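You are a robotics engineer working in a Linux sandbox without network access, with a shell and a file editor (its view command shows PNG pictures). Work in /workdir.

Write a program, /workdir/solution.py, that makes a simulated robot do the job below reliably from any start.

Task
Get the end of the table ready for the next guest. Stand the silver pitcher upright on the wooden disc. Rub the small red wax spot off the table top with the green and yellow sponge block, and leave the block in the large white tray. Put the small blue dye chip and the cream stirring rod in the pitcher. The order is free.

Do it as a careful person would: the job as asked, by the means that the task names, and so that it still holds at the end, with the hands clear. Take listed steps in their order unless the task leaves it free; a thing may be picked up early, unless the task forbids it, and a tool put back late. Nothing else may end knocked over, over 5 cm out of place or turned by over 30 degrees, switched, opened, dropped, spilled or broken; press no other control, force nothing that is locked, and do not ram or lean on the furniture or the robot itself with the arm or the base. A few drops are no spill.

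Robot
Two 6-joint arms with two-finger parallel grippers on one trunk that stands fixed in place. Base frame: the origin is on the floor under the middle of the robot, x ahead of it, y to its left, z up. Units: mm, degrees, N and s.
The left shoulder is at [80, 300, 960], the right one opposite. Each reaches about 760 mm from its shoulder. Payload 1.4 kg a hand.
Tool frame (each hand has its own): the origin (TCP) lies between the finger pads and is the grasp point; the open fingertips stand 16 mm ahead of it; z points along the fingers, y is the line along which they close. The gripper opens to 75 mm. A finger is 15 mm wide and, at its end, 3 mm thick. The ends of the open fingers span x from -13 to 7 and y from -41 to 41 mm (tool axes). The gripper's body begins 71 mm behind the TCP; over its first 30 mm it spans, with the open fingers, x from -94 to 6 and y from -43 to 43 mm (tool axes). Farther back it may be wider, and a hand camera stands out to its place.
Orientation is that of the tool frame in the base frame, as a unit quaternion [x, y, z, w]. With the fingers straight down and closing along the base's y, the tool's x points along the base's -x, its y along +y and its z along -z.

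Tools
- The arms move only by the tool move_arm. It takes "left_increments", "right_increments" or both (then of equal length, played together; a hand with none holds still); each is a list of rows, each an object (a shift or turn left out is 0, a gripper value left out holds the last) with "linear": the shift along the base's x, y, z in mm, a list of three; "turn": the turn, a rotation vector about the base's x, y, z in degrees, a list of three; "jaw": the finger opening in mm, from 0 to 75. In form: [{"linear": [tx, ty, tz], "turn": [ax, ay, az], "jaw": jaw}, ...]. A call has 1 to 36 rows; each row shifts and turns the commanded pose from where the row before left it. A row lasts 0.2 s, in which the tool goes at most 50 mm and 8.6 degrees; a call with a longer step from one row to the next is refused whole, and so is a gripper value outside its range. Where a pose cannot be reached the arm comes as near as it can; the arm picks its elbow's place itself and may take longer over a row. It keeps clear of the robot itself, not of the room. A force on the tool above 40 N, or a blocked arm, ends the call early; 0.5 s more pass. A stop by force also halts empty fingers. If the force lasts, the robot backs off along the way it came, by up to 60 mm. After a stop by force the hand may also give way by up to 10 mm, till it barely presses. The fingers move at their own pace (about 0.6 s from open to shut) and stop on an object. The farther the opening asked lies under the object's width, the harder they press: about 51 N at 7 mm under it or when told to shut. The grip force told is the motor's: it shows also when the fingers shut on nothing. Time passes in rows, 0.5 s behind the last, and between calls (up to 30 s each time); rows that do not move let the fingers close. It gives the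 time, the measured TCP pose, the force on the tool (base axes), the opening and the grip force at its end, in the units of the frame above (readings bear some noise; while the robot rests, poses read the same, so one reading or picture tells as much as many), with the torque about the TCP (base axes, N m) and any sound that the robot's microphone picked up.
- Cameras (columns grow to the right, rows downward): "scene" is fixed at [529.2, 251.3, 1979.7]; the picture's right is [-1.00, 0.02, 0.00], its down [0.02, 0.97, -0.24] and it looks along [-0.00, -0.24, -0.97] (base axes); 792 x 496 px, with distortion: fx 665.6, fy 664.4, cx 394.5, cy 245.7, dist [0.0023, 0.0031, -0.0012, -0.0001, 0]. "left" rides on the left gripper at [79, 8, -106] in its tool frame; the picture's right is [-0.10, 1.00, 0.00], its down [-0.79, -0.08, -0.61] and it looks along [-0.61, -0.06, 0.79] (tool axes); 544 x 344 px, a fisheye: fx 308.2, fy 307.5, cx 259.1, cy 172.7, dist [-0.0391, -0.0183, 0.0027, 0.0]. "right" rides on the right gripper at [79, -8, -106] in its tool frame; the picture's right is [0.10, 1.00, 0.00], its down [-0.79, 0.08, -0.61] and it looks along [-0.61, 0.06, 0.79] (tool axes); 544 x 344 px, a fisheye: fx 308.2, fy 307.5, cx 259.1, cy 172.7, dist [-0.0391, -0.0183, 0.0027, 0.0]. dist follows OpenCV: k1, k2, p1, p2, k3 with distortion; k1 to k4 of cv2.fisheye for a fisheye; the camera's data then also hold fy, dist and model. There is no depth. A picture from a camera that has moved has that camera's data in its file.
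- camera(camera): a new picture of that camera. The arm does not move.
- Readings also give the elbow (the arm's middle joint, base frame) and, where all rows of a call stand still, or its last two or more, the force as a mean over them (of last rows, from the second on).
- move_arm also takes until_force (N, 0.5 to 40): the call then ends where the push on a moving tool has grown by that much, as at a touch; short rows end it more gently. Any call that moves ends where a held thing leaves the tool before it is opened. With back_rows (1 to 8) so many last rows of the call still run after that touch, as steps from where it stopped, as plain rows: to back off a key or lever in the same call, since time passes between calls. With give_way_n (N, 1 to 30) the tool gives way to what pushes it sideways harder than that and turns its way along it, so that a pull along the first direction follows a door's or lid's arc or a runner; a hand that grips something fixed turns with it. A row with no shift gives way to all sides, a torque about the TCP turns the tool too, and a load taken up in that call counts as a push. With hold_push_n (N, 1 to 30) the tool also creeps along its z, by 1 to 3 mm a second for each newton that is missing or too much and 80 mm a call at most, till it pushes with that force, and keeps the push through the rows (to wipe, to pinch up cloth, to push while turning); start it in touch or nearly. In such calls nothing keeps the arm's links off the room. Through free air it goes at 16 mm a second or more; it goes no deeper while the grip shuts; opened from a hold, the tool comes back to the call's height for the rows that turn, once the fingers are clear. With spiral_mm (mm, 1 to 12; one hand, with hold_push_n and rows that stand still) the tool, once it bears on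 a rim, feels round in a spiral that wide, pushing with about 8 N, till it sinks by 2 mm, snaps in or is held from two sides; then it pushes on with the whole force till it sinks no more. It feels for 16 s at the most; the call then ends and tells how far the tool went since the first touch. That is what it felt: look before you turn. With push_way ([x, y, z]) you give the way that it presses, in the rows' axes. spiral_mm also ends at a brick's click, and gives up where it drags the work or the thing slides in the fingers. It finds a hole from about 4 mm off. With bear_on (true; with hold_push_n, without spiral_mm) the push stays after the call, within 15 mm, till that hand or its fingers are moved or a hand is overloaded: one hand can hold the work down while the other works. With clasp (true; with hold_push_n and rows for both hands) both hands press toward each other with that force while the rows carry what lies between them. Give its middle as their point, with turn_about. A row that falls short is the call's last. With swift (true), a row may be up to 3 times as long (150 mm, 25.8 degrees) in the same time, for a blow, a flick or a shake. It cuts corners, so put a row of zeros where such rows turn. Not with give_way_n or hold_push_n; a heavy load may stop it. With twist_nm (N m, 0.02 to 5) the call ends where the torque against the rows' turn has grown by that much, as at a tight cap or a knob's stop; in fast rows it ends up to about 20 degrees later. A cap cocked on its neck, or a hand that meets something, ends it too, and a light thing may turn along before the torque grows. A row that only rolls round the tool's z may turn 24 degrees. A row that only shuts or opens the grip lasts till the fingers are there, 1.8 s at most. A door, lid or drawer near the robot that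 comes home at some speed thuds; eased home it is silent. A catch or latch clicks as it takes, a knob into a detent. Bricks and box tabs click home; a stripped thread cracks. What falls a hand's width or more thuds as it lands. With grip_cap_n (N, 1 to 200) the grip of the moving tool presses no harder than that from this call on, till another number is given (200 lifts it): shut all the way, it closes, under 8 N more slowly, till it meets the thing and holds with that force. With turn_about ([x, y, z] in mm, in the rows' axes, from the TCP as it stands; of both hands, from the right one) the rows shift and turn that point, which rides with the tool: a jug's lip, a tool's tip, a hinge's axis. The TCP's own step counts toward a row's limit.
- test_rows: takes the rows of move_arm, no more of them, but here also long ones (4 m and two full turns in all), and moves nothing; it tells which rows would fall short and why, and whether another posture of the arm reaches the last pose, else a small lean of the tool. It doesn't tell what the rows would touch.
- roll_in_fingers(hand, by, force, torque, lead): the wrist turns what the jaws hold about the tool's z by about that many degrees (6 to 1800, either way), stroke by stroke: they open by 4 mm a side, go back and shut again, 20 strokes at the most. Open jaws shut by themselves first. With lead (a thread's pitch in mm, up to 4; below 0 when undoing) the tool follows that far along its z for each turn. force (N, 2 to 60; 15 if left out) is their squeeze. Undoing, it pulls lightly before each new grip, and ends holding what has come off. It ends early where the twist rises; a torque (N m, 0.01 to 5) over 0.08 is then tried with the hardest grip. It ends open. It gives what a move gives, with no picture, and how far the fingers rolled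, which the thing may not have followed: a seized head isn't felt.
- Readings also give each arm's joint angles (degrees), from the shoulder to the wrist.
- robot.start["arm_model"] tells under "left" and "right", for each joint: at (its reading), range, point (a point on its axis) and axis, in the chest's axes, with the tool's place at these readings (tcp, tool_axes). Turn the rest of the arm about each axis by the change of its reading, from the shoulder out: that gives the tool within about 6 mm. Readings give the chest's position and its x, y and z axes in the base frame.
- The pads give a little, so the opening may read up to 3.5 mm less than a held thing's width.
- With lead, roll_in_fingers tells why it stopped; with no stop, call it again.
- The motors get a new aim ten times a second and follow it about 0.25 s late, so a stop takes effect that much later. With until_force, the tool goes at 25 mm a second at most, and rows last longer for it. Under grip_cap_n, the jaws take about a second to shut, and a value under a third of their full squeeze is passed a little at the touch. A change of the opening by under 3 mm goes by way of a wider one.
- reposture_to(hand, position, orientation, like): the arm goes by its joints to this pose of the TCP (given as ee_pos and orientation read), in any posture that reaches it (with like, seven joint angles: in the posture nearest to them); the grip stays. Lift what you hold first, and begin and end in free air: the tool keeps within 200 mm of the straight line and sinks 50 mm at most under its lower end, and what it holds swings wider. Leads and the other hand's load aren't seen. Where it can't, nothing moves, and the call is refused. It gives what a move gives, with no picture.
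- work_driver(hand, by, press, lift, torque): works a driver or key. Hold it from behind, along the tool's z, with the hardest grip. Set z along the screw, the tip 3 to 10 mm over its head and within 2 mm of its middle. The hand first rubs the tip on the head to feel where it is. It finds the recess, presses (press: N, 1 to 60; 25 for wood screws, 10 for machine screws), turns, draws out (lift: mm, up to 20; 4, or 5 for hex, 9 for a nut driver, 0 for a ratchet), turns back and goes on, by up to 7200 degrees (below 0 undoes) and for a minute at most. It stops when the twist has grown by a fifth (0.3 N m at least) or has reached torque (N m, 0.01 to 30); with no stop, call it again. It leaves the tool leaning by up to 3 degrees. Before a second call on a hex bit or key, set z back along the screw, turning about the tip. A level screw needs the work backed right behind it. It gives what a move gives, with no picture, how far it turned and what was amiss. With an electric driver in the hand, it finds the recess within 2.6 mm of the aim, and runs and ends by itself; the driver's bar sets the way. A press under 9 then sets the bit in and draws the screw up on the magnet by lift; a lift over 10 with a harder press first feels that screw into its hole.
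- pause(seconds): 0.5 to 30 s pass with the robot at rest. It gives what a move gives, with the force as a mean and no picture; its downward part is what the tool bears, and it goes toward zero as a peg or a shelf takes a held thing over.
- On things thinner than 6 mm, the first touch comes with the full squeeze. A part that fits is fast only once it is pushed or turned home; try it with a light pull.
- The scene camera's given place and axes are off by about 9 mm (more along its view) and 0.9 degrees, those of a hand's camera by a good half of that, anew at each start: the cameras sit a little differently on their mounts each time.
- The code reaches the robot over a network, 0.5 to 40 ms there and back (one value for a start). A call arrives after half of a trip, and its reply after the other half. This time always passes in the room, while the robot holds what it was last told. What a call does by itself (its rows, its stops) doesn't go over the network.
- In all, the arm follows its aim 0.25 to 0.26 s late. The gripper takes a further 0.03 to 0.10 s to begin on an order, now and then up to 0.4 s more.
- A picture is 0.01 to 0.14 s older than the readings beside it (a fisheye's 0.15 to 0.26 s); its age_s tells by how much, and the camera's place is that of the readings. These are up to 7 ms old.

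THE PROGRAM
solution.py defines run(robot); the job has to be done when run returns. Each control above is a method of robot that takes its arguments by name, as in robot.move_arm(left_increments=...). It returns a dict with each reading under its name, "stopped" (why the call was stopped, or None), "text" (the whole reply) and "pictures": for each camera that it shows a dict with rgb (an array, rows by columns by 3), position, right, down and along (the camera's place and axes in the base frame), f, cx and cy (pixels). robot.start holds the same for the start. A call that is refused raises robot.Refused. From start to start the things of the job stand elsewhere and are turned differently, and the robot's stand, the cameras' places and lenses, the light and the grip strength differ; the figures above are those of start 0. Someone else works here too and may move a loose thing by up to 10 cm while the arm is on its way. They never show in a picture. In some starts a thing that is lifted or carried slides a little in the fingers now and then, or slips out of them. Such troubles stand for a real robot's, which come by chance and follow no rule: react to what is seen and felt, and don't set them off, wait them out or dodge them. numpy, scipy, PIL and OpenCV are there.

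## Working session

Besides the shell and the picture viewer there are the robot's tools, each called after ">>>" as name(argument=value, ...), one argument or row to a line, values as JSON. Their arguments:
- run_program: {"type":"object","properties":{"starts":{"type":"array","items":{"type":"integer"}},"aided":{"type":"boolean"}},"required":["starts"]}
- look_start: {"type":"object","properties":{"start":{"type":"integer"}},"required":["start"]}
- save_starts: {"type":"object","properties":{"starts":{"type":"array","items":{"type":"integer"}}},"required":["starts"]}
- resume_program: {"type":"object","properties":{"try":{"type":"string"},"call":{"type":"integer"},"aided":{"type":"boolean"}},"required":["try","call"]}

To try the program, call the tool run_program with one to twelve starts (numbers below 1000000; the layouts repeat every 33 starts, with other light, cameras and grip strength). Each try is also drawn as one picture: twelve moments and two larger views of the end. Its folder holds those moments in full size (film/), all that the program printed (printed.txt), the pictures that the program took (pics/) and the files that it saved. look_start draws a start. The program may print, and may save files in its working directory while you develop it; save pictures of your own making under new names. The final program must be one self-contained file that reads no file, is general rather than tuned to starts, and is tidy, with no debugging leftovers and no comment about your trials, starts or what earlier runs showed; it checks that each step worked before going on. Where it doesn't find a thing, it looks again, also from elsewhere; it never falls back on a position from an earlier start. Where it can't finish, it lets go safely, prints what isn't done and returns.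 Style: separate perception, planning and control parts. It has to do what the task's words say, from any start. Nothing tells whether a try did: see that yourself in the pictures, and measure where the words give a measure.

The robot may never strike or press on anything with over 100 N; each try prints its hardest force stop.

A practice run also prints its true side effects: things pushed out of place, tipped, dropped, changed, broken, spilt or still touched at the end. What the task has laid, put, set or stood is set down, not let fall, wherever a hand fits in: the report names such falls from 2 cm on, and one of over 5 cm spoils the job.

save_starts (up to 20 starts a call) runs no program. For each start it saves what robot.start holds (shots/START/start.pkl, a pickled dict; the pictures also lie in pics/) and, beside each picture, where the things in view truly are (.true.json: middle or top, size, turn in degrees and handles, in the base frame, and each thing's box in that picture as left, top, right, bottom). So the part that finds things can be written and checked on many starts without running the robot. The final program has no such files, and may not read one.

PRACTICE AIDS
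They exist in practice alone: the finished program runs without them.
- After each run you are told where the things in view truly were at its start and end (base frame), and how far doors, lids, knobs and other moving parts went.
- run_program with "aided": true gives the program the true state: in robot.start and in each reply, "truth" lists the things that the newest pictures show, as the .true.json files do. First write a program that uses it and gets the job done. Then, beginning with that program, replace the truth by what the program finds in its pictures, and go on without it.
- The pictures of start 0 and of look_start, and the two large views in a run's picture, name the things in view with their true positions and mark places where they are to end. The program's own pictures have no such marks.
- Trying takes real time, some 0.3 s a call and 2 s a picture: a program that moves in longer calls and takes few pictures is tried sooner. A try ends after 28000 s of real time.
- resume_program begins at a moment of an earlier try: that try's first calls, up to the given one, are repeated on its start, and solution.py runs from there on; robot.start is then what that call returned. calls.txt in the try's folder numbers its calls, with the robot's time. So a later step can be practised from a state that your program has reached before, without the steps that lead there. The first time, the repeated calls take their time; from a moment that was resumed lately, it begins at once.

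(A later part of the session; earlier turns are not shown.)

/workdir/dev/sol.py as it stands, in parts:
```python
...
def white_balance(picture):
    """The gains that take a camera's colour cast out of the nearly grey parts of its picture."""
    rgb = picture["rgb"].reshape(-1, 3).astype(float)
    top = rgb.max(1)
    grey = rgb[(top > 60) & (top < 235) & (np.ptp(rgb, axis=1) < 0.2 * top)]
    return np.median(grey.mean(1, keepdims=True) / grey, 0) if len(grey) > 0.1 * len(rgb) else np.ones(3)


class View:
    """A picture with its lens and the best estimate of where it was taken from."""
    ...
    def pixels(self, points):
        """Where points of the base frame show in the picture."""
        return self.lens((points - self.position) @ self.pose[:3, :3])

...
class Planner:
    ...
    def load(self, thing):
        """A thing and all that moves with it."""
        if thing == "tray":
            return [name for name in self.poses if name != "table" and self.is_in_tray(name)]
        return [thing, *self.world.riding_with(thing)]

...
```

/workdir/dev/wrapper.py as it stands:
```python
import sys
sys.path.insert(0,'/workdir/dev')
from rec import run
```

>>> run_program(
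  starts=[52000,52001,52002,52003,52004,52005,52006,52007,52008,52009,52010,52011],
  aided=false,
)

```text
start 52000: the program ran to its end; ended at 359 s after 196 calls; force stops 0; side effects: none; picture: runs/042_start52000/film.png
truly, at the start (base frame, mm): pouring pitcher middle [641.0, -114.0, 960.0], turned 99.0 degrees; large wooden lid middle [711.0, 180.0, 907.0], turned 12.0 degrees; sponge middle [431.0, -256.0, 929.0]; work tray middle [754.0, -158.0, 920.0], turned 89.0 degrees; dye chip middle [461.0, 190.0, 906.0], turned 59.0 degrees; stirring rod middle [397.0, 207.0, 907.0], turned 180.0 degrees
truly, at the end (base frame, mm): pouring pitcher middle [686.0, 179.0, 970.0], turned -168.0 degrees; large wooden lid middle [711.0, 180.0, 907.0], turned 12.0 degrees; sponge middle [634.0, -196.0, 920.0]; work tray middle [754.0, -158.0, 920.0], turned 89.0 degrees; dye chip middle [743.0, 189.0, 924.0], turned 4.0 degrees; stirring rod middle [709.0, 192.0, 984.0], turned 37.0 degrees
The job is done.

start 52001: the program ran to its end; ended at 298 s after 166 calls; force stops 0; side effects: none; picture: runs/042_start52001/film.png
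truly, at the start (base frame, mm): pouring pitcher middle [668.0, -232.0, 960.0], turned 115.0 degrees; large wooden lid middle [593.0, 28.0, 907.0], turned -22.0 degrees; sponge middle [458.0, -230.0, 916.0]; work tray middle [789.0, -244.0, 920.0], turned 105.0 degrees; dye chip middle [468.0, -35.0, 906.0], turned -116.0 degrees; stirring rod middle [397.0, 157.0, 907.0], turned 180.0 degrees
truly, at the end (base frame, mm): pouring pitcher middle [567.0, 36.0, 970.0], turned 158.0 degrees; large wooden lid middle [593.0, 28.0, 907.0], turned -22.0 degrees; sponge middle [665.0, -238.0, 920.0]; work tray middle [789.0, -245.0, 920.0], turned 105.0 degrees; dye chip middle [611.0, 34.0, 927.0], turned -87.0 degrees; stirring rod middle [590.0, 33.0, 984.0], turned 43.0 degrees
The job is done.

start 52002: the program ran to its end; ended at 352 s after 194 calls; force stops 0; side effects: none; picture: runs/042_start52002/film.png
truly, at the start (base frame, mm): pouring pitcher middle [666.0, -97.0, 960.0], turned 100.0 degrees; large wooden lid middle [667.0, 109.0, 907.0], turned -163.0 degrees; sponge middle [488.0, -220.0, 916.0]; work tray middle [780.0, -140.0, 920.0], turned 90.0 degrees; dye chip middle [578.0, 246.0, 906.0], turned 176.0 degrees; stirring rod middle [447.0, 257.0, 907.0], turned 180.0 degrees
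truly, at the end (base frame, mm): pouring pitcher middle [654.0, 134.0, 970.0], turned 123.0 degrees; large wooden lid middle [667.0, 109.0, 907.0], turned -163.0 degrees; sponge middle [659.0, -178.0, 920.0]; work tray middle [780.0, -141.0, 920.0], turned 90.0 degrees; dye chip middle [699.0, 95.0, 924.0], turned 123.0 degrees; stirring rod middle [660.0, 113.0, 984.0], turned -107.0 degrees
The job is done.

start 52003: the program ran to its end; ended at 392 s after 211 calls; force stops 0; side effects: none; picture: runs/042_start52003/film.png
truly, at the start (base frame, mm): pouring pitcher middle [799.0, -314.0, 960.0], turned -93.0 degrees; large wooden lid middle [662.0, 71.0, 907.0], turned 130.0 degrees; sponge middle [378.0, -314.0, 916.0]; work tray middle [697.0, -247.0, 920.0], turned -103.0 degrees; dye chip middle [497.0, 123.0, 906.0], turned 50.0 degrees; stirring rod middle [347.0, 157.0, 907.0], turned 180.0 degrees
truly, at the end (base frame, mm): pouring pitcher middle [670.0, 43.0, 970.0], turned -70.0 degrees; large wooden lid middle [662.0, 71.0, 907.0], turned 130.0 degrees; sponge middle [617.0, -278.0, 920.0]; work tray middle [686.0, -251.0, 920.0], turned -103.0 degrees; stirring rod middle [653.0, 64.0, 985.0], turned -92.0 degrees; extra long wick middle [580.0, -176.0, 968.0], turned -103.0 degrees; votive jar middle [580.0, -176.0, 929.0], turned -103.0 degrees
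With the pitcher: a pose is out of the right arm's reach.
The job is done.

start 52004: the program ran to its end; ended at 383 s after 201 calls; force stops 0; side effects: none; picture: runs/042_start52004/film.png
truly, at the start (base frame, mm): pouring pitcher middle [604.0, -74.0, 960.0], turned 86.0 degrees; large wooden lid middle [600.0, 147.0, 907.0], turned -61.0 degrees; sponge middle [401.0, -199.0, 916.0]; work tray middle [704.0, -143.0, 920.0], turned 76.0 degrees; dye chip middle [408.0, 18.0, 906.0], turned -86.0 degrees; stirring rod middle [347.0, 207.0, 907.0], turned 180.0 degrees
truly, at the end (base frame, mm): pouring pitcher middle [577.0, 146.0, 970.0], turned -173.0 degrees; large wooden lid middle [600.0, 147.0, 907.0], turned -61.0 degrees; sponge middle [586.0, -130.0, 920.0]; work tray middle [704.0, -143.0, 920.0], turned 76.0 degrees; dye chip middle [596.0, 189.0, 927.0], turned 114.0 degrees; stirring rod middle [601.0, 141.0, 984.0], turned -63.0 degrees
With the chip: the pitcher has been moved.
The job is done.

start 52005: the program ran to its end; ended at 477 s after 265 calls; force stops 0; side effects: none; picture: runs/042_start52005/film.png
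truly, at the start (base frame, mm): pouring pitcher middle [624.0, -304.0, 960.0], turned 50.0 degrees; large wooden lid middle [758.0, -65.0, 907.0], turned -49.0 degrees; sponge middle [349.0, -235.0, 916.0]; work tray middle [665.0, -418.0, 920.0], turned 40.0 degrees; dye chip middle [580.0, -20.0, 906.0], turned -56.0 degrees; stirring rod middle [640.0, 149.0, 907.0], turned 135.0 degrees; votive jar middle [705.0, -542.0, 929.0], turned 40.0 degrees; extra long wick middle [705.0, -542.0, 968.0], turned 40.0 degrees
truly, at the end (base frame, mm): pouring pitcher middle [732.0, -72.0, 970.0], turned -167.0 degrees; large wooden lid middle [758.0, -65.0, 907.0], turned -49.0 degrees; sponge middle [590.0, -363.0, 920.0]; work tray middle [665.0, -418.0, 920.0], turned 40.0 degrees; dye chip middle [804.0, -71.0, 924.0], turned -131.0 degrees; stirring rod middle [771.0, -60.0, 985.0], turned 106.0 degrees; extra long wick middle [705.0, -542.0, 968.0], turned 40.0 degrees
With the pitcher: the disc does not show in its place.
The job is done.

start 52006: the program ran to its end; ended at 485 s after 258 calls; force stops 0; side effects: none; picture: runs/042_start52006/film.png
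truly, at the start (base frame, mm): pouring pitcher middle [815.0, -275.0, 960.0], turned -100.0 degrees; large wooden lid middle [628.0, 126.0, 907.0], turned 63.0 degrees; sponge middle [400.0, -255.0, 916.0]; work tray middle [722.0, -196.0, 920.0], turned -110.0 degrees; dye chip middle [450.0, 90.0, 906.0], turned -47.0 degrees; stirring rod middle [347.0, 157.0, 907.0], turned 180.0 degrees
truly, at the end (base frame, mm): pouring pitcher middle [633.0, 100.0, 970.0], turned -72.0 degrees; large wooden lid middle [628.0, 126.0, 907.0], turned 63.0 degrees; sponge middle [657.0, -219.0, 920.0]; work tray middle [712.0, -197.0, 920.0], turned -109.0 degrees; dye chip middle [647.0, 149.0, 924.0], turned -8.0 degrees; stirring rod middle [617.0, 128.0, 984.0], turned 71.0 degrees
The job is done.

start 52007: the program ran to its end; ended at 363 s after 192 calls; force stops 0; side effects: none; picture: runs/042_start52007/film.png
truly, at the start (base frame, mm): pouring pitcher middle [679.0, -35.0, 960.0], turned 102.0 degrees; large wooden lid middle [539.0, 204.0, 907.0], turned 172.0 degrees; sponge middle [387.0, -206.0, 916.0]; work tray middle [794.0, -74.0, 920.0], turned 92.0 degrees; dye chip middle [404.0, 233.0, 906.0], turned -67.0 degrees; stirring rod middle [347.0, 257.0, 907.0], turned 180.0 degrees
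truly, at the end (base frame, mm): pouring pitcher middle [518.0, 193.0, 970.0], turned -169.0 degrees; large wooden lid middle [539.0, 204.0, 907.0], turned 172.0 degrees; sponge middle [677.0, -119.0, 920.0]; work tray middle [794.0, -74.0, 920.0], turned 92.0 degrees; dye chip middle [558.0, 193.0, 924.0], turned 177.0 degrees; stirring rod middle [550.0, 191.0, 985.0], turned -25.0 degrees
The job is done.

start 52008: the program ran to its end; ended at 296 s after 168 calls; force stops 0; side effects: none; picture: runs/042_start52008/film.png
truly, at the start (base frame, mm): pouring pitcher middle [649.0, -72.0, 960.0], turned 95.0 degrees; large wooden lid middle [528.0, 151.0, 907.0], turned 177.0 degrees; sponge middle [455.0, -251.0, 916.0]; work tray middle [758.0, -125.0, 920.0], turned 85.0 degrees; dye chip middle [474.0, 12.0, 906.0], turned 81.0 degrees; stirring rod middle [397.0, 207.0, 907.0], turned 180.0 degrees
truly, at the end (base frame, mm): pouring pitcher middle [518.0, 179.0, 970.0], turned 102.0 degrees; sponge middle [635.0, -154.0, 920.0]; work tray middle [758.0, -125.0, 920.0], turned 85.0 degrees; dye chip middle [555.0, 144.0, 924.0], turned 143.0 degrees; stirring rod middle [531.0, 155.0, 984.0], turned -29.0 degrees
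The job is done.

start 52009: the program ran to its end; ended at 344 s after 186 calls; force stops 0; side effects: none; picture: runs/042_start52009/film.png
truly, at the start (base frame, mm): pouring pitcher middle [635.0, -186.0, 960.0], turned 125.0 degrees; large wooden lid middle [690.0, 205.0, 907.0], turned 150.0 degrees; sponge middle [439.0, -189.0, 916.0]; work tray middle [756.0, -178.0, 920.0], turned 115.0 degrees; dye chip middle [461.0, 113.0, 906.0], turned -1.0 degrees; stirring rod middle [397.0, 207.0, 907.0], turned 180.0 degrees
truly, at the end (base frame, mm): pouring pitcher middle [662.0, 204.0, 970.0], turned -177.0 degrees; large wooden lid middle [690.0, 205.0, 907.0], turned 150.0 degrees; sponge middle [628.0, -193.0, 920.0]; work tray middle [756.0, -179.0, 920.0], turned 115.0 degrees; dye chip middle [724.0, 186.0, 924.0], turned -21.0 degrees; stirring rod middle [685.0, 199.0, 984.0], turned -74.0 degrees
The job is done.

start 52010: the program ran to its end; ended at 406 s after 218 calls; force stops 0; side effects: none; picture: runs/042_start52010/film.png
truly, at the start (base frame, mm): pouring pitcher middle [808.0, -212.0, 960.0], turned -83.0 degrees; large wooden lid middle [623.0, 102.0, 907.0], turned -34.0 degrees; sponge middle [392.0, -196.0, 916.0]; work tray middle [697.0, -162.0, 920.0], turned -93.0 degrees; dye chip middle [426.0, 253.0, 906.0], turned 127.0 degrees; stirring rod middle [347.0, 257.0, 907.0], turned 180.0 degrees; votive jar middle [580.0, -105.0, 929.0], turned -93.0 degrees; extra long wick middle [580.0, -105.0, 968.0], turned -93.0 degrees
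truly, at the end (base frame, mm): pouring pitcher middle [652.0, 100.0, 970.0], turned -3.0 degrees; large wooden lid middle [623.0, 102.0, 907.0], turned -34.0 degrees; sponge middle [645.0, -199.0, 920.0]; work tray middle [689.0, -158.0, 920.0], turned -91.0 degrees; dye chip middle [653.0, 110.0, 924.0], turned -168.0 degrees; stirring rod middle [630.0, 109.0, 985.0], turned 136.0 degrees
The job is done.

start 52011: the program ran to its end; ended at 305 s after 173 calls; force stops 0; side effects: none; picture: runs/042_start52011/film.png
truly, at the start (base frame, mm): pouring pitcher middle [607.0, -76.0, 960.0], turned 116.0 degrees; large wooden lid middle [639.0, 190.0, 907.0], turned 171.0 degrees; sponge middle [400.0, -166.0, 916.0]; work tray middle [728.0, -87.0, 920.0], turned 106.0 degrees; dye chip middle [379.0, 101.0, 906.0], turned 110.0 degrees; stirring rod middle [347.0, 257.0, 907.0], turned 180.0 degrees
truly, at the end (base frame, mm): pouring pitcher middle [626.0, 217.0, 970.0], turned 121.0 degrees; large wooden lid middle [639.0, 190.0, 907.0], turned 171.0 degrees; sponge middle [620.0, -142.0, 920.0]; work tray middle [728.0, -89.0, 920.0], turned 106.0 degrees; dye chip middle [671.0, 219.0, 927.0], turned -16.0 degrees; stirring rod middle [630.0, 191.0, 984.0], turned 68.0 degrees
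The job is done.
```

```bash
cd /workdir; cat dev/waxview.py; python3 dev/waxview.py 042; ls runs/042_start52003/pics | tr '\n' ' ' | sed 's/[0-9a-z_]*\.json //g'; grep -n "" runs/042_start52003/calls.txt | sed -n 60,130p | cut -c1-100
```

```text
import sys,glob,json,numpy as np,cv2
sys.path.insert(0,'/workdir/dev')
from sol import *
def pic(f):
    j=json.load(open(f[:-4]+'.json'));j['rgb']=cv2.imread(f)[:,:,::-1].copy();return j
tiles=[]
for d in sorted(glob.glob(f'/workdir/runs/{sys.argv[1]}_start*')):
    fs=sorted(glob.glob(d+'/pics/*_scene.png'));a,b=pic(fs[1]),pic(fs[-1])
    v=View(a,white_balance(a));v.pose=v.given;t=find_table(v);w=find_wax(v,t);u=v.pixels(w).mean(0).astype(int)
    cs=[]
    for p in (a,b):
        im=cv2.copyMakeBorder(p['rgb'][:,:,::-1],40,40,40,40,0);c=cv2.resize(im[u[1]+10:u[1]+70,u[0]+10:u[0]+70],None,fx=3,fy=3,interpolation=cv2.INTER_CUBIC);cs.append(c)
    c=np.hstack(cs);cv2.putText(c,d.split('start')[-1],(4,16),0,.55,(0,0,0),2);tiles.append(cv2.copyMakeBorder(c,3,3,3,3,0))
while len(tiles)%3: tiles.append(tiles[0]*0)
cv2.imwrite('/workdir/view/t.png',np.vstack([np.hstack(tiles[i:i+3]) for i in range(0,len(tiles),3)]))
000_left.png 000_right.png 000_scene.png 003_scene.png 006_left.png 008_left.png 012_right.png 015_right.png 017_scene.png 021_right.png 022_scene.png 024_right.png 025_scene.png 033_right.png 034_scene.png 045_right.png 046_scene.png 048_right.png 049_scene.png 059_scene.png 063_right.png 064_scene.png 066_right.png 067_scene.png 083_scene.png 087_right.png 088_scene.png 090_right.png 091_scene.png 105_right.png 108_right.png 109_scene.png 112_right.png 113_scene.png 123_scene.png 126_right.png 127_scene.png 129_right.png 130_scene.png 140_scene.png 143_left.png 144_scene.png 146_left.png 147_scene.png 156_left.png 157_scene.png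 159_left.png 160_scene.png 168_left.png 171_scene.png 174_left.png 175_scene.png 177_left.png 178_scene.png 185_left.png 188_left.png 189_scene.png 191_left.png 192_scene.png 203_left.png 205_scene.png 208_left.png 209_scene.png 211_left.png 212_scene.png 220_left.png 222_left.png 223_scene.png 225_left.png 226_scene.png 237_scene.png 60:60 114.9 s move_arm
61:61 116.2 s move_arm
62:62 117.5 s move_arm
63:63 119.2 s move_arm
64:64 120.7 s move_arm
65:65 123.2 s move_arm
66:66 127.5 s move_arm
67:67 127.5 s camera
68:68 141.4 s move_arm
69:69 144.8 s move_arm
70:70 144.8 s camera
71:71 145.3 s camera
72:72 147.4 s move_arm
73:73 147.4 s camera
74:74 147.6 s camera
75:75 150.0 s move_arm
76:76 151.3 s move_arm
77:77 152.6 s move_arm
78:78 154.5 s move_arm
79:79 155.8 s move_arm
80:80 157.2 s move_arm
81:81 158.5 s move_arm
82:82 160.0 s move_arm
83:83 163.1 s move_arm
84:84 164.6 s move_arm
85:85 165.9 s move_arm
86:86 166.0 s camera
87:87 174.4 s move_arm
88:88 174.4 s camera
89:89 174.7 s camera
90:90 177.1 s move_arm
91:91 182.6 s move_arm
92:92 182.7 s camera
93:93 183.0 s camera
94:94 184.6 s move_arm
95:95 185.9 s move_arm
96:96 187.4 s move_arm
97:97 188.7 s move_arm
98:98 190.1 s move_arm
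99:99 191.6 s move_arm
100:100 194.1 s move_arm
101:101 199.1 s move_arm
102:102 199.1 s camera
103:103 202.1 s move_arm
104:104 206.3 s move_arm
105:105 206.3 s camera
106:106 206.5 s camera
107:107 208.3 s move_arm
108:108 208.3 s camera
109:109 208.5 s camera
110:110 210.7 s move_arm
111:111 212.4 s move_arm
112:112 215.3 s move_arm
113:113 221.1 s move_arm
114:114 222.4 s move_arm
115:115 223.9 s move_arm
116:116 226.4 s move_arm
117:117 230.8 s move_arm
118:118 230.8 s camera
119:119 236.9 s move_arm
120:120 240.5 s move_arm
121:121 240.5 s camera
122:122 240.7 s camera
123:123 242.3 s move_arm
124:124 242.3 s camera
125:125 242.5 s camera
126:126 244.5 s move_arm
127:127 246.4 s move_arm
128:128 250.4 s move_arm
129:129 251.8 s move_arm
130:130 253.1 s move_arm
```

View /workdir/view/t.png

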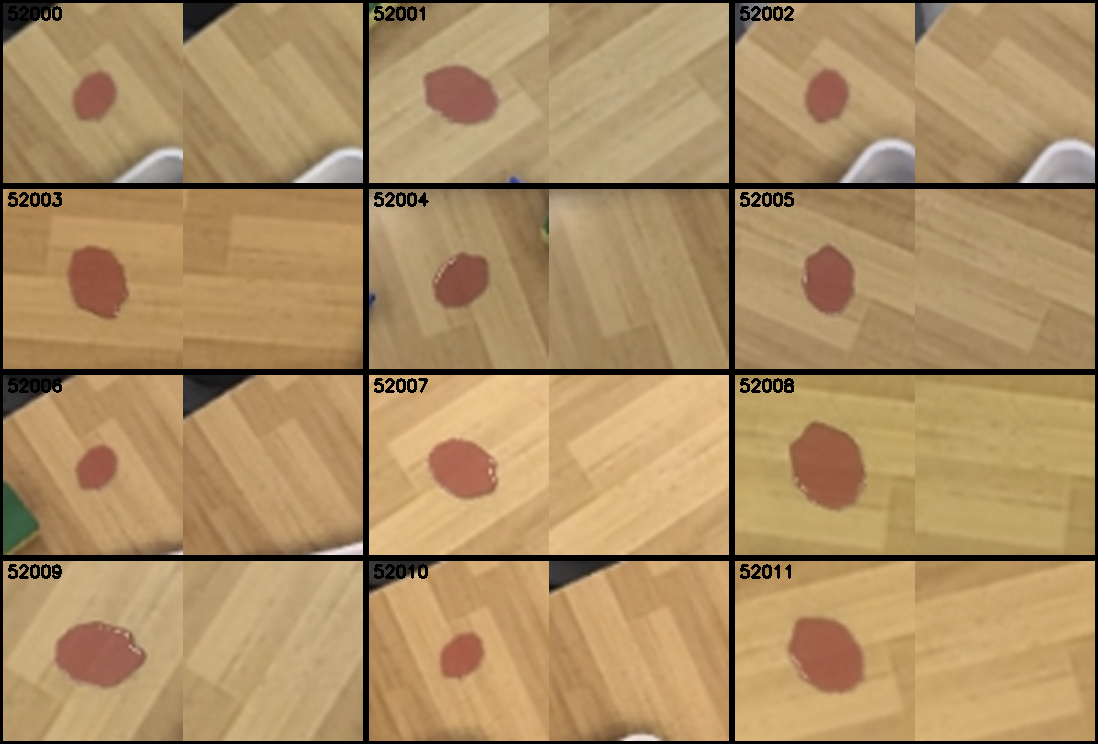

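View /workdir/runs/042_start52003/film.png

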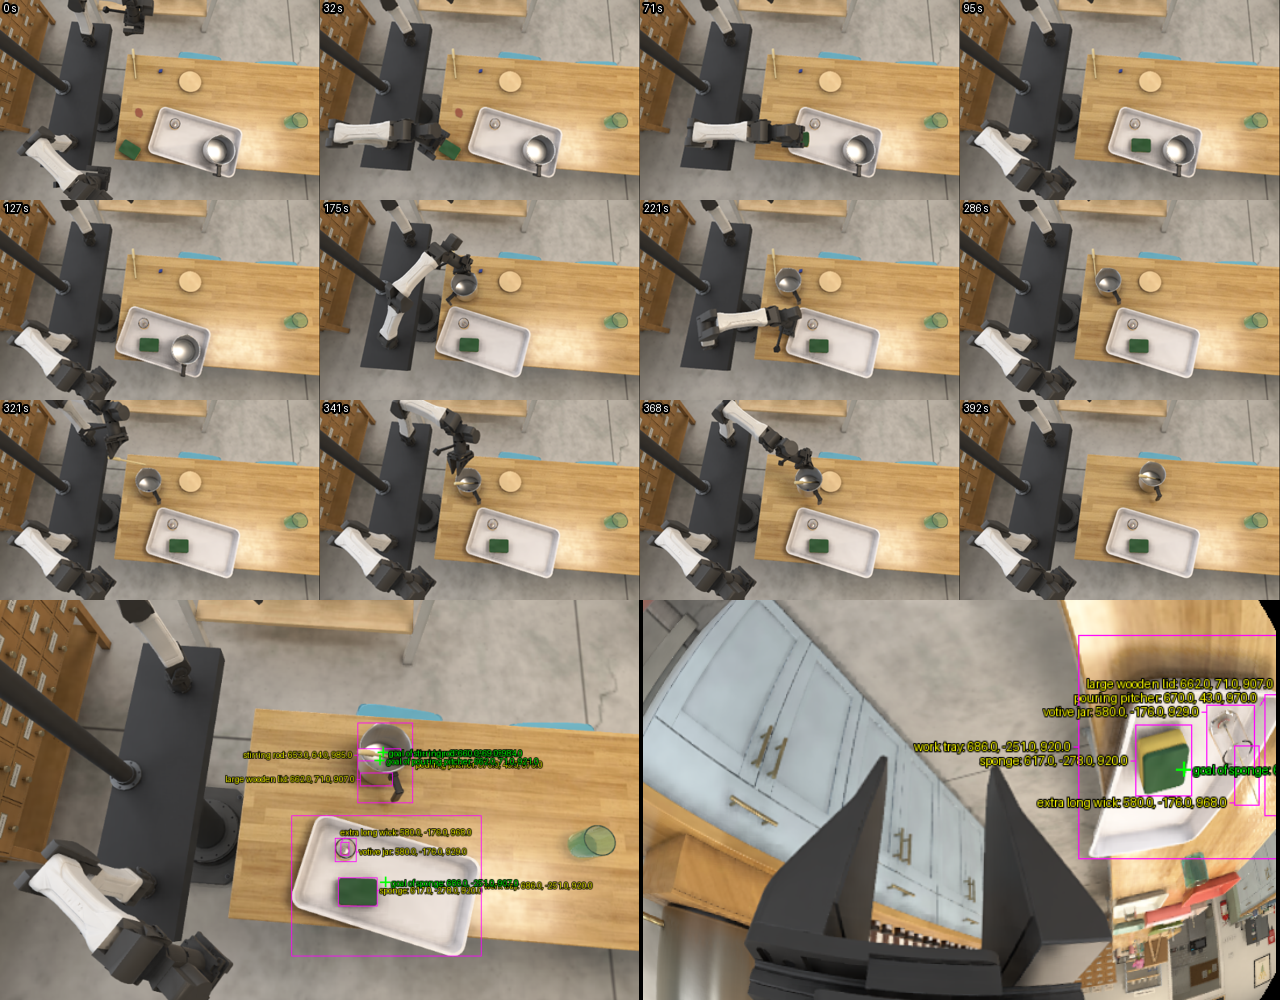

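```bash
cd /workdir; python3 - <<'EOF'
import cv2,numpy as np
r='runs/042_start52003/pics/'
a=[cv2.imread(r+n+'.png') for n in ('168_left','203_left','211_left','220_left','222_left','225_left')]
cv2.imwrite('view/t.png',np.vstack([np.hstack(a[:3]),np.hstack(a[3:])]))
EOF
```

```text
(no output)
```

View /workdir/view/t.png

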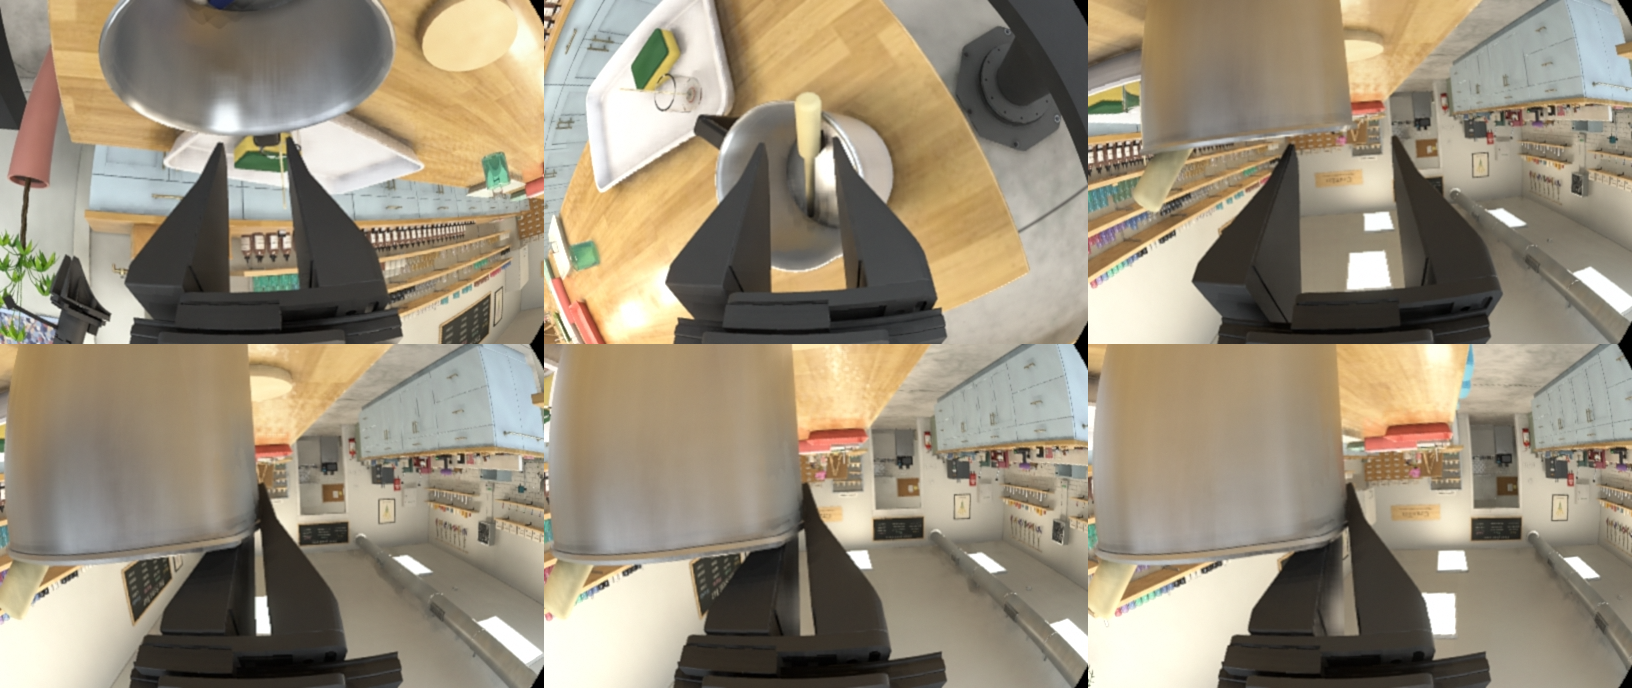

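View /workdir/runs/042_start52005/film.png

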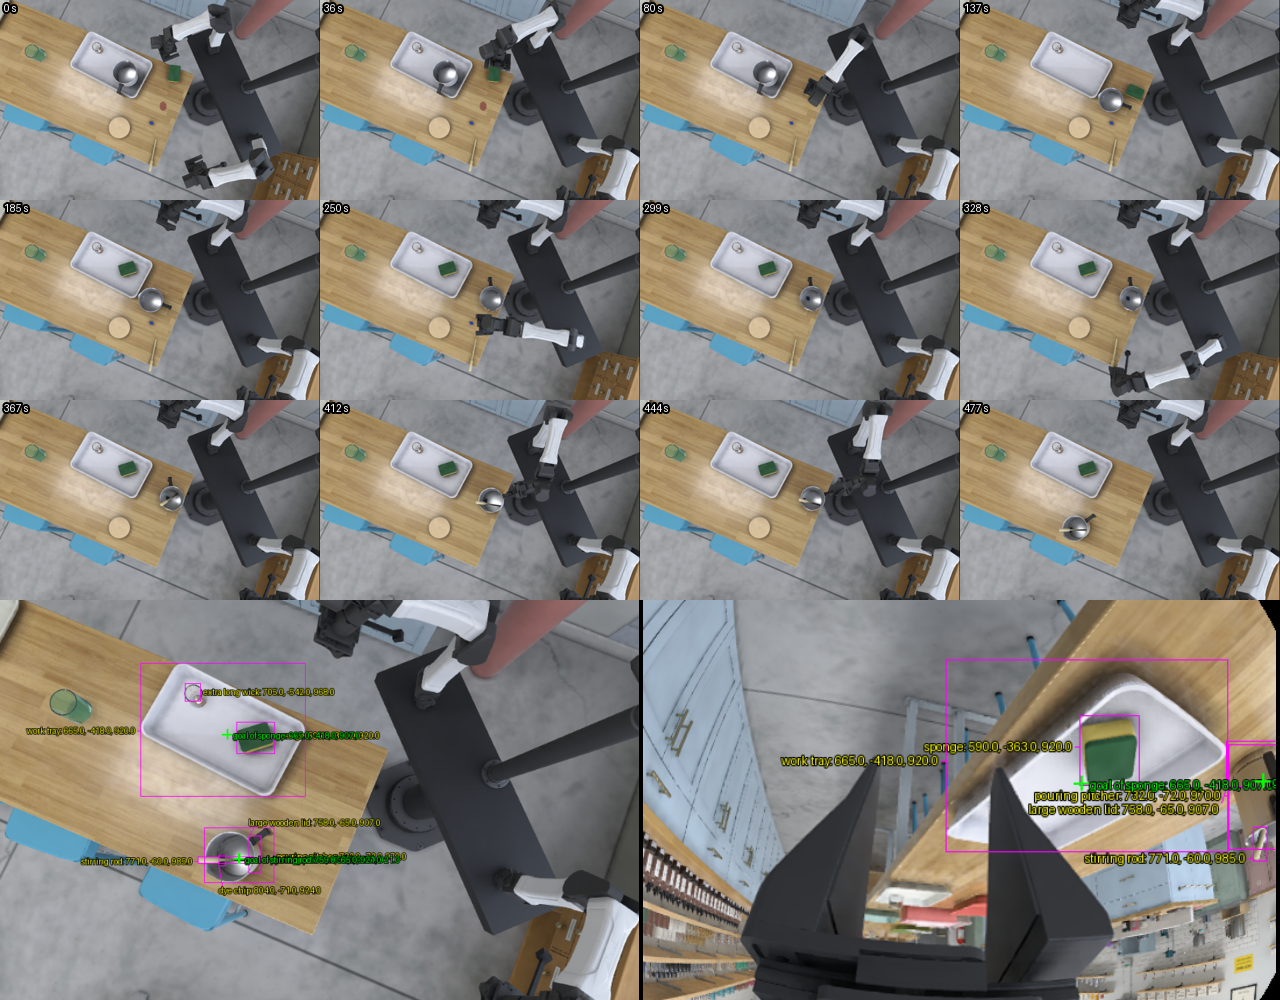

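>>> run_program(
  starts=[52012,52013,52014,52015,52016,52017,52018,52019,52020,52021,52022,52023],
  aided=false,
)

```text
start 52012: the program ran to its end; ended at 453 s after 249 calls; force stops 0; side effects: none; picture: runs/043_start52012/film.png
truly, at the start (base frame, mm): pouring pitcher middle [770.0, -347.0, 960.0], turned -43.0 degrees; large wooden lid middle [781.0, 19.0, 907.0], turned -128.0 degrees; sponge middle [404.0, -230.0, 916.0]; work tray middle [653.0, -380.0, 920.0], turned -53.0 degrees; dye chip middle [671.0, 84.0, 906.0], turned -137.0 degrees; stirring rod middle [640.0, 149.0, 907.0], turned 135.0 degrees; votive jar middle [527.0, -412.0, 929.0], turned -53.0 degrees; extra long wick middle [527.0, -412.0, 968.0], turned -53.0 degrees
truly, at the end (base frame, mm): pouring pitcher middle [757.0, 28.0, 970.0], turned 160.0 degrees; large wooden lid middle [781.0, 19.0, 907.0], turned -128.0 degrees; sponge middle [616.0, -346.0, 920.0]; work tray middle [651.0, -380.0, 920.0], turned -53.0 degrees; dye chip middle [805.0, 30.0, 924.0], turned -131.0 degrees; stirring rod middle [781.0, 27.0, 985.0], turned 109.0 degrees; extra long wick middle [524.0, -413.0, 968.0], turned -53.0 degrees; votive jar middle [524.0, -413.0, 929.0], turned -53.0 degrees
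With the chip: the chip has been moved.
The job is done.

start 52013: the program ran to its end; ended at 322 s after 173 calls; force stops 0; side effects: none; picture: runs/043_start52013/film.png
truly, at the start (base frame, mm): pouring pitcher middle [626.0, 2.0, 960.0], turned 95.0 degrees; large wooden lid middle [608.0, 196.0, 907.0], turned 81.0 degrees; sponge middle [388.0, -228.0, 916.0]; work tray middle [736.0, -50.0, 920.0], turned 85.0 degrees; dye chip middle [387.0, 77.0, 906.0], turned -114.0 degrees; stirring rod middle [347.0, 257.0, 907.0], turned 180.0 degrees
truly, at the end (base frame, mm): pouring pitcher middle [604.0, 221.0, 970.0], turned 97.0 degrees; large wooden lid middle [608.0, 196.0, 907.0], turned 81.0 degrees; sponge middle [616.0, -85.0, 920.0]; work tray middle [736.0, -52.0, 920.0], turned 86.0 degrees; dye chip middle [644.0, 184.0, 924.0], turned 6.0 degrees; stirring rod middle [601.0, 189.0, 984.0], turned -30.0 degrees
The job is done.

start 52014: the program ran to its end; ended at 406 s after 220 calls; force stops 0; side effects: none; picture: runs/043_start52014/film.png
truly, at the start (base frame, mm): pouring pitcher middle [645.0, -309.0, 960.0], turned 55.0 degrees; large wooden lid middle [752.0, -73.0, 907.0], turned -33.0 degrees; sponge middle [325.0, -204.0, 916.0]; work tray middle [695.0, -419.0, 920.0], turned 45.0 degrees; dye chip middle [604.0, -64.0, 906.0], turned 160.0 degrees; stirring rod middle [640.0, 149.0, 907.0], turned 135.0 degrees
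truly, at the end (base frame, mm): pouring pitcher middle [730.0, -79.0, 970.0], turned -169.0 degrees; large wooden lid middle [752.0, -73.0, 907.0], turned -33.0 degrees; sponge middle [622.0, -367.0, 920.0]; work tray middle [695.0, -419.0, 920.0], turned 45.0 degrees; dye chip middle [779.0, -55.0, 924.0], turned -174.0 degrees; stirring rod middle [704.0, 69.0, 907.0], turned 117.0 degrees
With the rod: the grip missed.
With the rod: the grip missed.
Not done: the rod is not seen in the pitcher.

start 52015: the program ran to its end; ended at 457 s after 218 calls; force stops 0; side effects: none; picture: runs/043_start52015/film.png
truly, at the start (base frame, mm): pouring pitcher middle [760.0, -267.0, 960.0], turned -175.0 degrees; large wooden lid middle [575.0, 207.0, 907.0], turned 103.0 degrees; sponge middle [492.0, -266.0, 916.0]; work tray middle [812.0, -157.0, 920.0], turned 175.0 degrees; dye chip middle [600.0, 87.0, 906.0], turned 54.0 degrees; stirring rod middle [447.0, 207.0, 907.0], turned 180.0 degrees
truly, at the end (base frame, mm): pouring pitcher middle [564.0, 187.0, 970.0], turned -121.0 degrees; large wooden lid middle [575.0, 207.0, 907.0], turned 103.0 degrees; sponge middle [779.0, -293.0, 920.0]; work tray middle [806.0, -161.0, 920.0], turned 175.0 degrees; dye chip middle [593.0, 213.0, 924.0], turned 48.0 degrees; stirring rod middle [573.0, 217.0, 985.0], turned 88.0 degrees
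The job is done.

start 52016: the program ran to its end; ended at 374 s after 195 calls; force stops 0; side effects: none; picture: runs/043_start52016/film.png
truly, at the start (base frame, mm): pouring pitcher middle [697.0, -386.0, 960.0], turned 175.0 degrees; large wooden lid middle [470.0, 59.0, 907.0], turned -111.0 degrees; sponge middle [479.0, -387.0, 916.0]; work tray middle [768.0, -287.0, 920.0], turned 165.0 degrees; dye chip middle [524.0, -152.0, 906.0], turned 135.0 degrees; stirring rod middle [347.0, 57.0, 907.0], turned 180.0 degrees
truly, at the end (base frame, mm): pouring pitcher middle [446.0, 55.0, 970.0], turned -168.0 degrees; large wooden lid middle [470.0, 59.0, 907.0], turned -111.0 degrees; sponge middle [709.0, -416.0, 920.0]; work tray middle [758.0, -288.0, 920.0], turned 166.0 degrees; dye chip middle [498.0, 86.0, 924.0], turned -136.0 degrees; stirring rod middle [473.0, 69.0, 984.0], turned 88.0 degrees
The job is done.

start 52017: the program ran to its end; ended at 348 s after 189 calls; force stops 0; side effects: none; picture: runs/043_start52017/film.png
truly, at the start (base frame, mm): pouring pitcher middle [663.0, -217.0, 960.0], turned 98.0 degrees; large wooden lid middle [598.0, 99.0, 907.0], turned 19.0 degrees; sponge middle [387.0, -307.0, 916.0]; work tray middle [775.0, -264.0, 920.0], turned 88.0 degrees; dye chip middle [404.0, 133.0, 906.0], turned 83.0 degrees; stirring rod middle [347.0, 157.0, 907.0], turned 180.0 degrees
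truly, at the end (base frame, mm): pouring pitcher middle [581.0, 93.0, 970.0], turned -164.0 degrees; large wooden lid middle [598.0, 99.0, 907.0], turned 19.0 degrees; sponge middle [652.0, -304.0, 920.0]; work tray middle [775.0, -265.0, 920.0], turned 88.0 degrees; dye chip middle [632.0, 91.0, 924.0], turned 14.0 degrees; stirring rod middle [608.0, 109.0, 985.0], turned 74.0 degrees
The job is done.

start 52018: the program ran to its end; ended at 365 s after 194 calls; force stops 0; side effects: none; picture: runs/043_start52018/film.png
truly, at the start (base frame, mm): pouring pitcher middle [666.0, -97.0, 960.0], turned 100.0 degrees; large wooden lid middle [649.0, 224.0, 907.0], turned -24.0 degrees; sponge middle [488.0, -206.0, 916.0]; work tray middle [780.0, -140.0, 920.0], turned 90.0 degrees; dye chip middle [473.0, 63.0, 906.0], turned -118.0 degrees; stirring rod middle [447.0, 257.0, 907.0], turned 180.0 degrees
truly, at the end (base frame, mm): pouring pitcher middle [637.0, 247.0, 970.0], turned 122.0 degrees; large wooden lid middle [649.0, 224.0, 907.0], turned -24.0 degrees; sponge middle [663.0, -181.0, 920.0]; work tray middle [780.0, -141.0, 920.0], turned 90.0 degrees; dye chip middle [622.0, 197.0, 927.0], turned 35.0 degrees; stirring rod middle [656.0, 232.0, 984.0], turned 92.0 degrees
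The job is done.

start 52019: the program ran to its end; ended at 293 s after 167 calls; force stops 0; side effects: none; picture: runs/043_start52019/film.png
truly, at the start (base frame, mm): pouring pitcher middle [654.0, -127.0, 960.0], turned 105.0 degrees; large wooden lid middle [473.0, 139.0, 907.0], turned 69.0 degrees; sponge middle [391.0, -250.0, 916.0]; work tray middle [771.0, -159.0, 920.0], turned 95.0 degrees; dye chip middle [407.0, -39.0, 906.0], turned -77.0 degrees; stirring rod middle [347.0, 157.0, 907.0], turned 180.0 degrees
truly, at the end (base frame, mm): pouring pitcher middle [472.0, 167.0, 970.0], turned 96.0 degrees; large wooden lid middle [473.0, 139.0, 907.0], turned 69.0 degrees; sponge middle [656.0, -212.0, 920.0]; work tray middle [771.0, -161.0, 920.0], turned 96.0 degrees; dye chip middle [502.0, 150.0, 924.0], turned 3.0 degrees; stirring rod middle [470.0, 134.0, 984.0], turned -90.0 degrees
The job is done.

start 52020: the program ran to its end; ended at 346 s after 189 calls; force stops 0; side effects: none; picture: runs/043_start52020/film.png
truly, at the start (base frame, mm): pouring pitcher middle [703.0, -168.0, 960.0], turned 115.0 degrees; large wooden lid middle [578.0, 134.0, 907.0], turned -130.0 degrees; sponge middle [489.0, -213.0, 916.0]; work tray middle [824.0, -181.0, 920.0], turned 105.0 degrees; dye chip middle [461.0, 139.0, 906.0], turned 99.0 degrees; stirring rod middle [397.0, 207.0, 907.0], turned 180.0 degrees
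truly, at the end (base frame, mm): pouring pitcher middle [550.0, 132.0, 970.0], turned -174.0 degrees; large wooden lid middle [578.0, 134.0, 907.0], turned -130.0 degrees; sponge middle [683.0, -179.0, 920.0]; work tray middle [824.0, -181.0, 920.0], turned 105.0 degrees; dye chip middle [601.0, 123.0, 924.0], turned 140.0 degrees; stirring rod middle [586.0, 137.0, 984.0], turned 13.0 degrees
The job is done.

start 52021: the program ran to its end; ended at 388 s after 205 calls; force stops 0; side effects: none; picture: runs/043_start52021/film.png
truly, at the start (base frame, mm): pouring pitcher middle [609.0, -470.0, 960.0], turned 149.0 degrees; large wooden lid middle [711.0, -63.0, 907.0], turned -164.0 degrees; sponge middle [371.0, -190.0, 916.0]; work tray middle [716.0, -412.0, 920.0], turned 139.0 degrees; dye chip middle [658.0, 74.0, 906.0], turned -88.0 degrees; stirring rod middle [640.0, 149.0, 907.0], turned 135.0 degrees
truly, at the end (base frame, mm): pouring pitcher middle [685.0, -52.0, 970.0], turned 162.0 degrees; large wooden lid middle [711.0, -63.0, 907.0], turned -164.0 degrees; sponge middle [622.0, -492.0, 920.0]; work tray middle [717.0, -414.0, 920.0], turned 140.0 degrees; dye chip middle [722.0, -75.0, 924.0], turned -62.0 degrees; stirring rod middle [719.0, -58.0, 984.0], turned 28.0 degrees
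The job is done.

start 52022: the program ran to its end; ended at 440 s after 235 calls; force stops 0; side effects: none; picture: runs/043_start52022/film.png
truly, at the start (base frame, mm): pouring pitcher middle [821.0, -316.0, 960.0], turned -83.0 degrees; large wooden lid middle [694.0, 36.0, 907.0], turned -74.0 degrees; sponge middle [396.0, -417.0, 916.0]; work tray middle [709.0, -268.0, 920.0], turned -93.0 degrees; dye chip middle [447.0, 50.0, 906.0], turned 18.0 degrees; stirring rod middle [347.0, 57.0, 907.0], turned 180.0 degrees; extra long wick middle [592.0, -212.0, 968.0], turned -93.0 degrees; votive jar middle [592.0, -212.0, 929.0], turned -93.0 degrees
truly, at the end (base frame, mm): pouring pitcher middle [665.0, 30.0, 970.0], turned -166.0 degrees; large wooden lid middle [694.0, 36.0, 907.0], turned -74.0 degrees; sponge middle [631.0, -307.0, 920.0]; work tray middle [707.0, -270.0, 920.0], turned -93.0 degrees; dye chip middle [679.0, 73.0, 927.0], turned -50.0 degrees; stirring rod middle [694.0, 45.0, 985.0], turned 44.0 degrees; extra long wick middle [589.0, -215.0, 968.0], turned -93.0 degrees; votive jar middle [589.0, -215.0, 929.0], turned -93.0 degrees
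With the sponge: the sponge has been moved.
With the pitcher: the right hand does not get to its place.
The job is done.

start 52023: the program ran to its end; ended at 422 s after 227 calls; force stops 0; side effects: none; picture: runs/043_start52023/film.png
truly, at the start (base frame, mm): pouring pitcher middle [828.0, -248.0, 960.0], turned -66.0 degrees; large wooden lid middle [696.0, 64.0, 907.0], turned 31.0 degrees; sponge middle [391.0, -237.0, 916.0]; work tray middle [707.0, -233.0, 920.0], turned -76.0 degrees; dye chip middle [470.0, 68.0, 906.0], turned 18.0 degrees; stirring rod middle [347.0, 157.0, 907.0], turned 180.0 degrees; extra long wick middle [579.0, -213.0, 968.0], turned -76.0 degrees; votive jar middle [579.0, -213.0, 929.0], turned -76.0 degrees
truly, at the end (base frame, mm): pouring pitcher middle [672.0, 59.0, 970.0], turned -165.0 degrees; large wooden lid middle [696.0, 64.0, 907.0], turned 31.0 degrees; sponge middle [664.0, -284.0, 920.0]; work tray middle [699.0, -235.0, 920.0], turned -76.0 degrees; dye chip middle [716.0, 43.0, 924.0], turned -44.0 degrees; stirring rod middle [707.0, 66.0, 984.0], turned 10.0 degrees; extra long wick middle [571.0, -216.0, 968.0], turned -76.0 degrees; votive jar middle [571.0, -216.0, 929.0], turned -76.0 degrees
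The job is done.
```

```bash
cd /workdir; ls runs/043_start52014/pics | grep png | tr '\n' ' '; python3 - <<'EOF'
import cv2,numpy as np,glob,json,sys
sys.path.insert(0,'/workdir/dev')
from sol import *
r='runs/043_start52014/pics/'
fs=sorted(glob.glob(r+'*_scene.png'))
j=json.load(open(fs[0][:-4]+'.json'));j['rgb']=cv2.imread(fs[0])[:,:,::-1].copy()
v=View(j,white_balance(j));v.pose=v.given;u=v.pixels(np.array([[660.,110,900]]))[0].astype(int)
T=[]
for f in fs[-15:]:
    im=cv2.copyMakeBorder(cv2.imread(f),100,100,100,100,0)
    c=cv2.resize(im[u[1]:u[1]+200,u[0]:u[0]+200],None,fx=1.4,fy=1.4);cv2.putText(c,f[-13:-10],(4,16),0,.6,(0,0,255),2);T.append(c)
cv2.imwrite('view/t.png',np.vstack([np.hstack(T[i:i+5]) for i in range(0,15,5)]))
EOF
```

```text
000_left.png 000_right.png 000_scene.png 004_scene.png 006_left.png 009_left.png 013_right.png 015_right.png 018_scene.png 022_right.png 023_scene.png 025_right.png 026_scene.png 034_right.png 035_scene.png 045_right.png 046_scene.png 056_scene.png 060_right.png 061_scene.png 063_right.png 064_scene.png 071_right.png 074_right.png 075_scene.png 085_scene.png 089_right.png 090_scene.png 092_right.png 093_scene.png 102_right.png 103_scene.png 105_right.png 106_scene.png 115_scene.png 119_right.png 120_scene.png 122_right.png 123_scene.png 129_right.png 132_right.png 133_scene.png 142_scene.png 146_right.png 147_scene.png 149_right.png 150_scene.png 162_right.png 163_scene.png 165_right.png 166_scene.png 173_right.png 176_scene.png 179_left.png 180_scene.png 182_left.png 183_scene.png 197_scene.png 200_left.png 201_scene.png 203_left.png 204_scene.png 216_scene.png 219_right.png 220_scene.png 222_right.png 223_scene.png 229_right.png 231_right.png 232_scene.png 234_right.png 235_scene.png 249_scene.png 
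```

View /workdir/view/t.png

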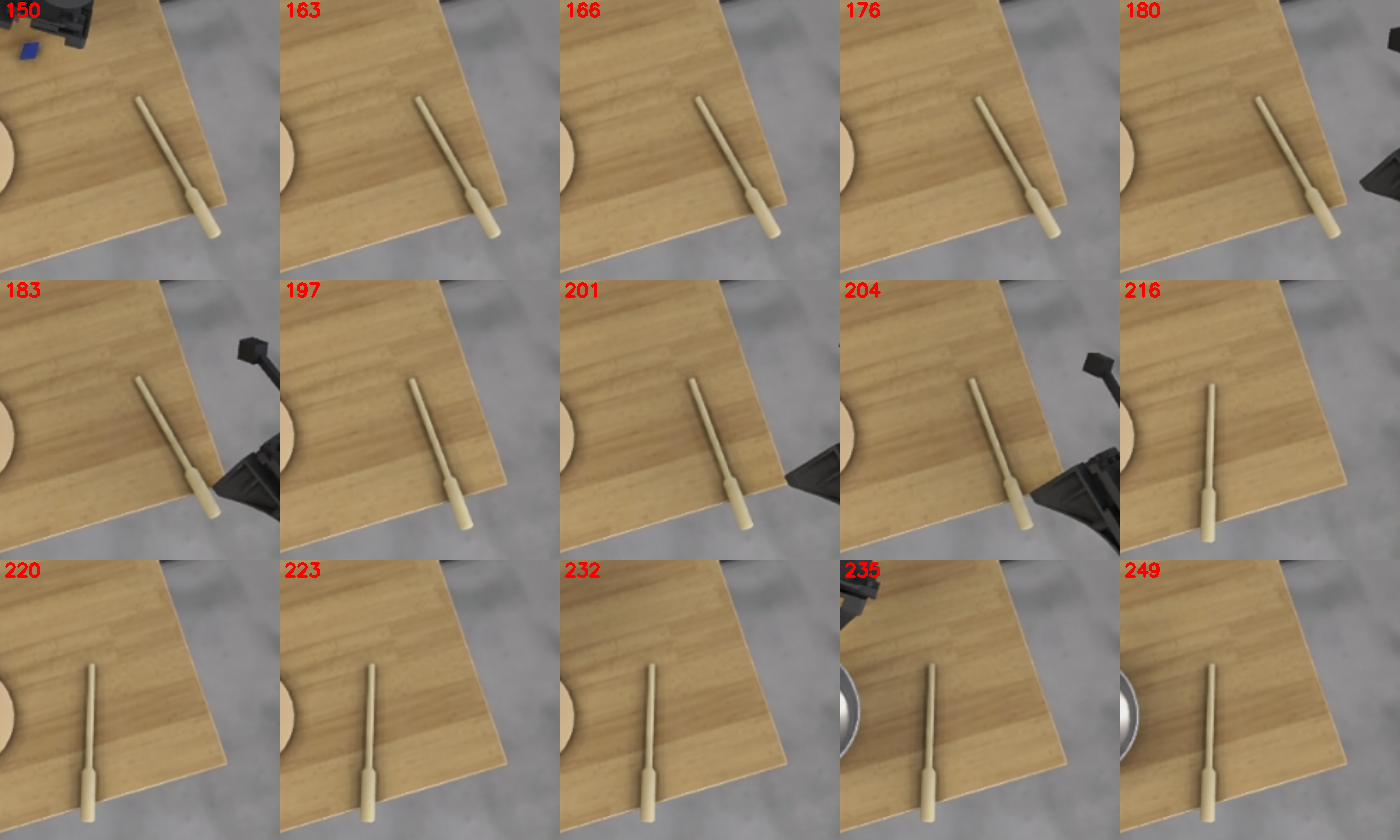

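```bash
cd /workdir; cp dev/wrapper.py solution.py; sed -n 150,195p runs/043_start52014/calls.txt | cut -c1-150 | tr '\n' ';'
```

```text
150 282.8 s camera;151 289.9 s move_arm;152 293.7 s move_arm;153 293.7 s camera;154 293.9 s camera;155 296.3 s move_arm;156 296.3 s camera;157 296.4 s camera;158 298.9 s move_arm;159 300.8 s move_arm;160 302.1 s move_arm;161 303.4 s move_arm;162 304.7 s move_arm;163 308.0 s move_arm;164 309.3 s move_arm;165 310.6 s move_arm;166 311.8 s move_arm;167 313.5 s move_arm;168 316.2 s move_arm;169 320.6 s move_arm;170 320.6 s camera;171 326.8 s move_arm;172 330.8 s move_arm;173 330.9 s camera;174 331.0 s camera;175 333.2 s move_arm;176 333.2 s camera;177 333.4 s camera;178 335.9 s move_arm;179 337.6 s move_arm;180 338.9 s move_arm;181 342.4 s move_arm;182 343.7 s move_arm;183 345.0 s move_arm;184 346.1 s move_arm;185 348.0 s move_arm;186 350.6 s move_arm;187 355.2 s move_arm;188 355.2 s camera;189 358.7 s move_arm;190 362.7 s move_arm;191 362.7 s camera;192 362.9 s camera;193 364.6 s move_arm;194 364.6 s camera;195 364.9 s camera;
```

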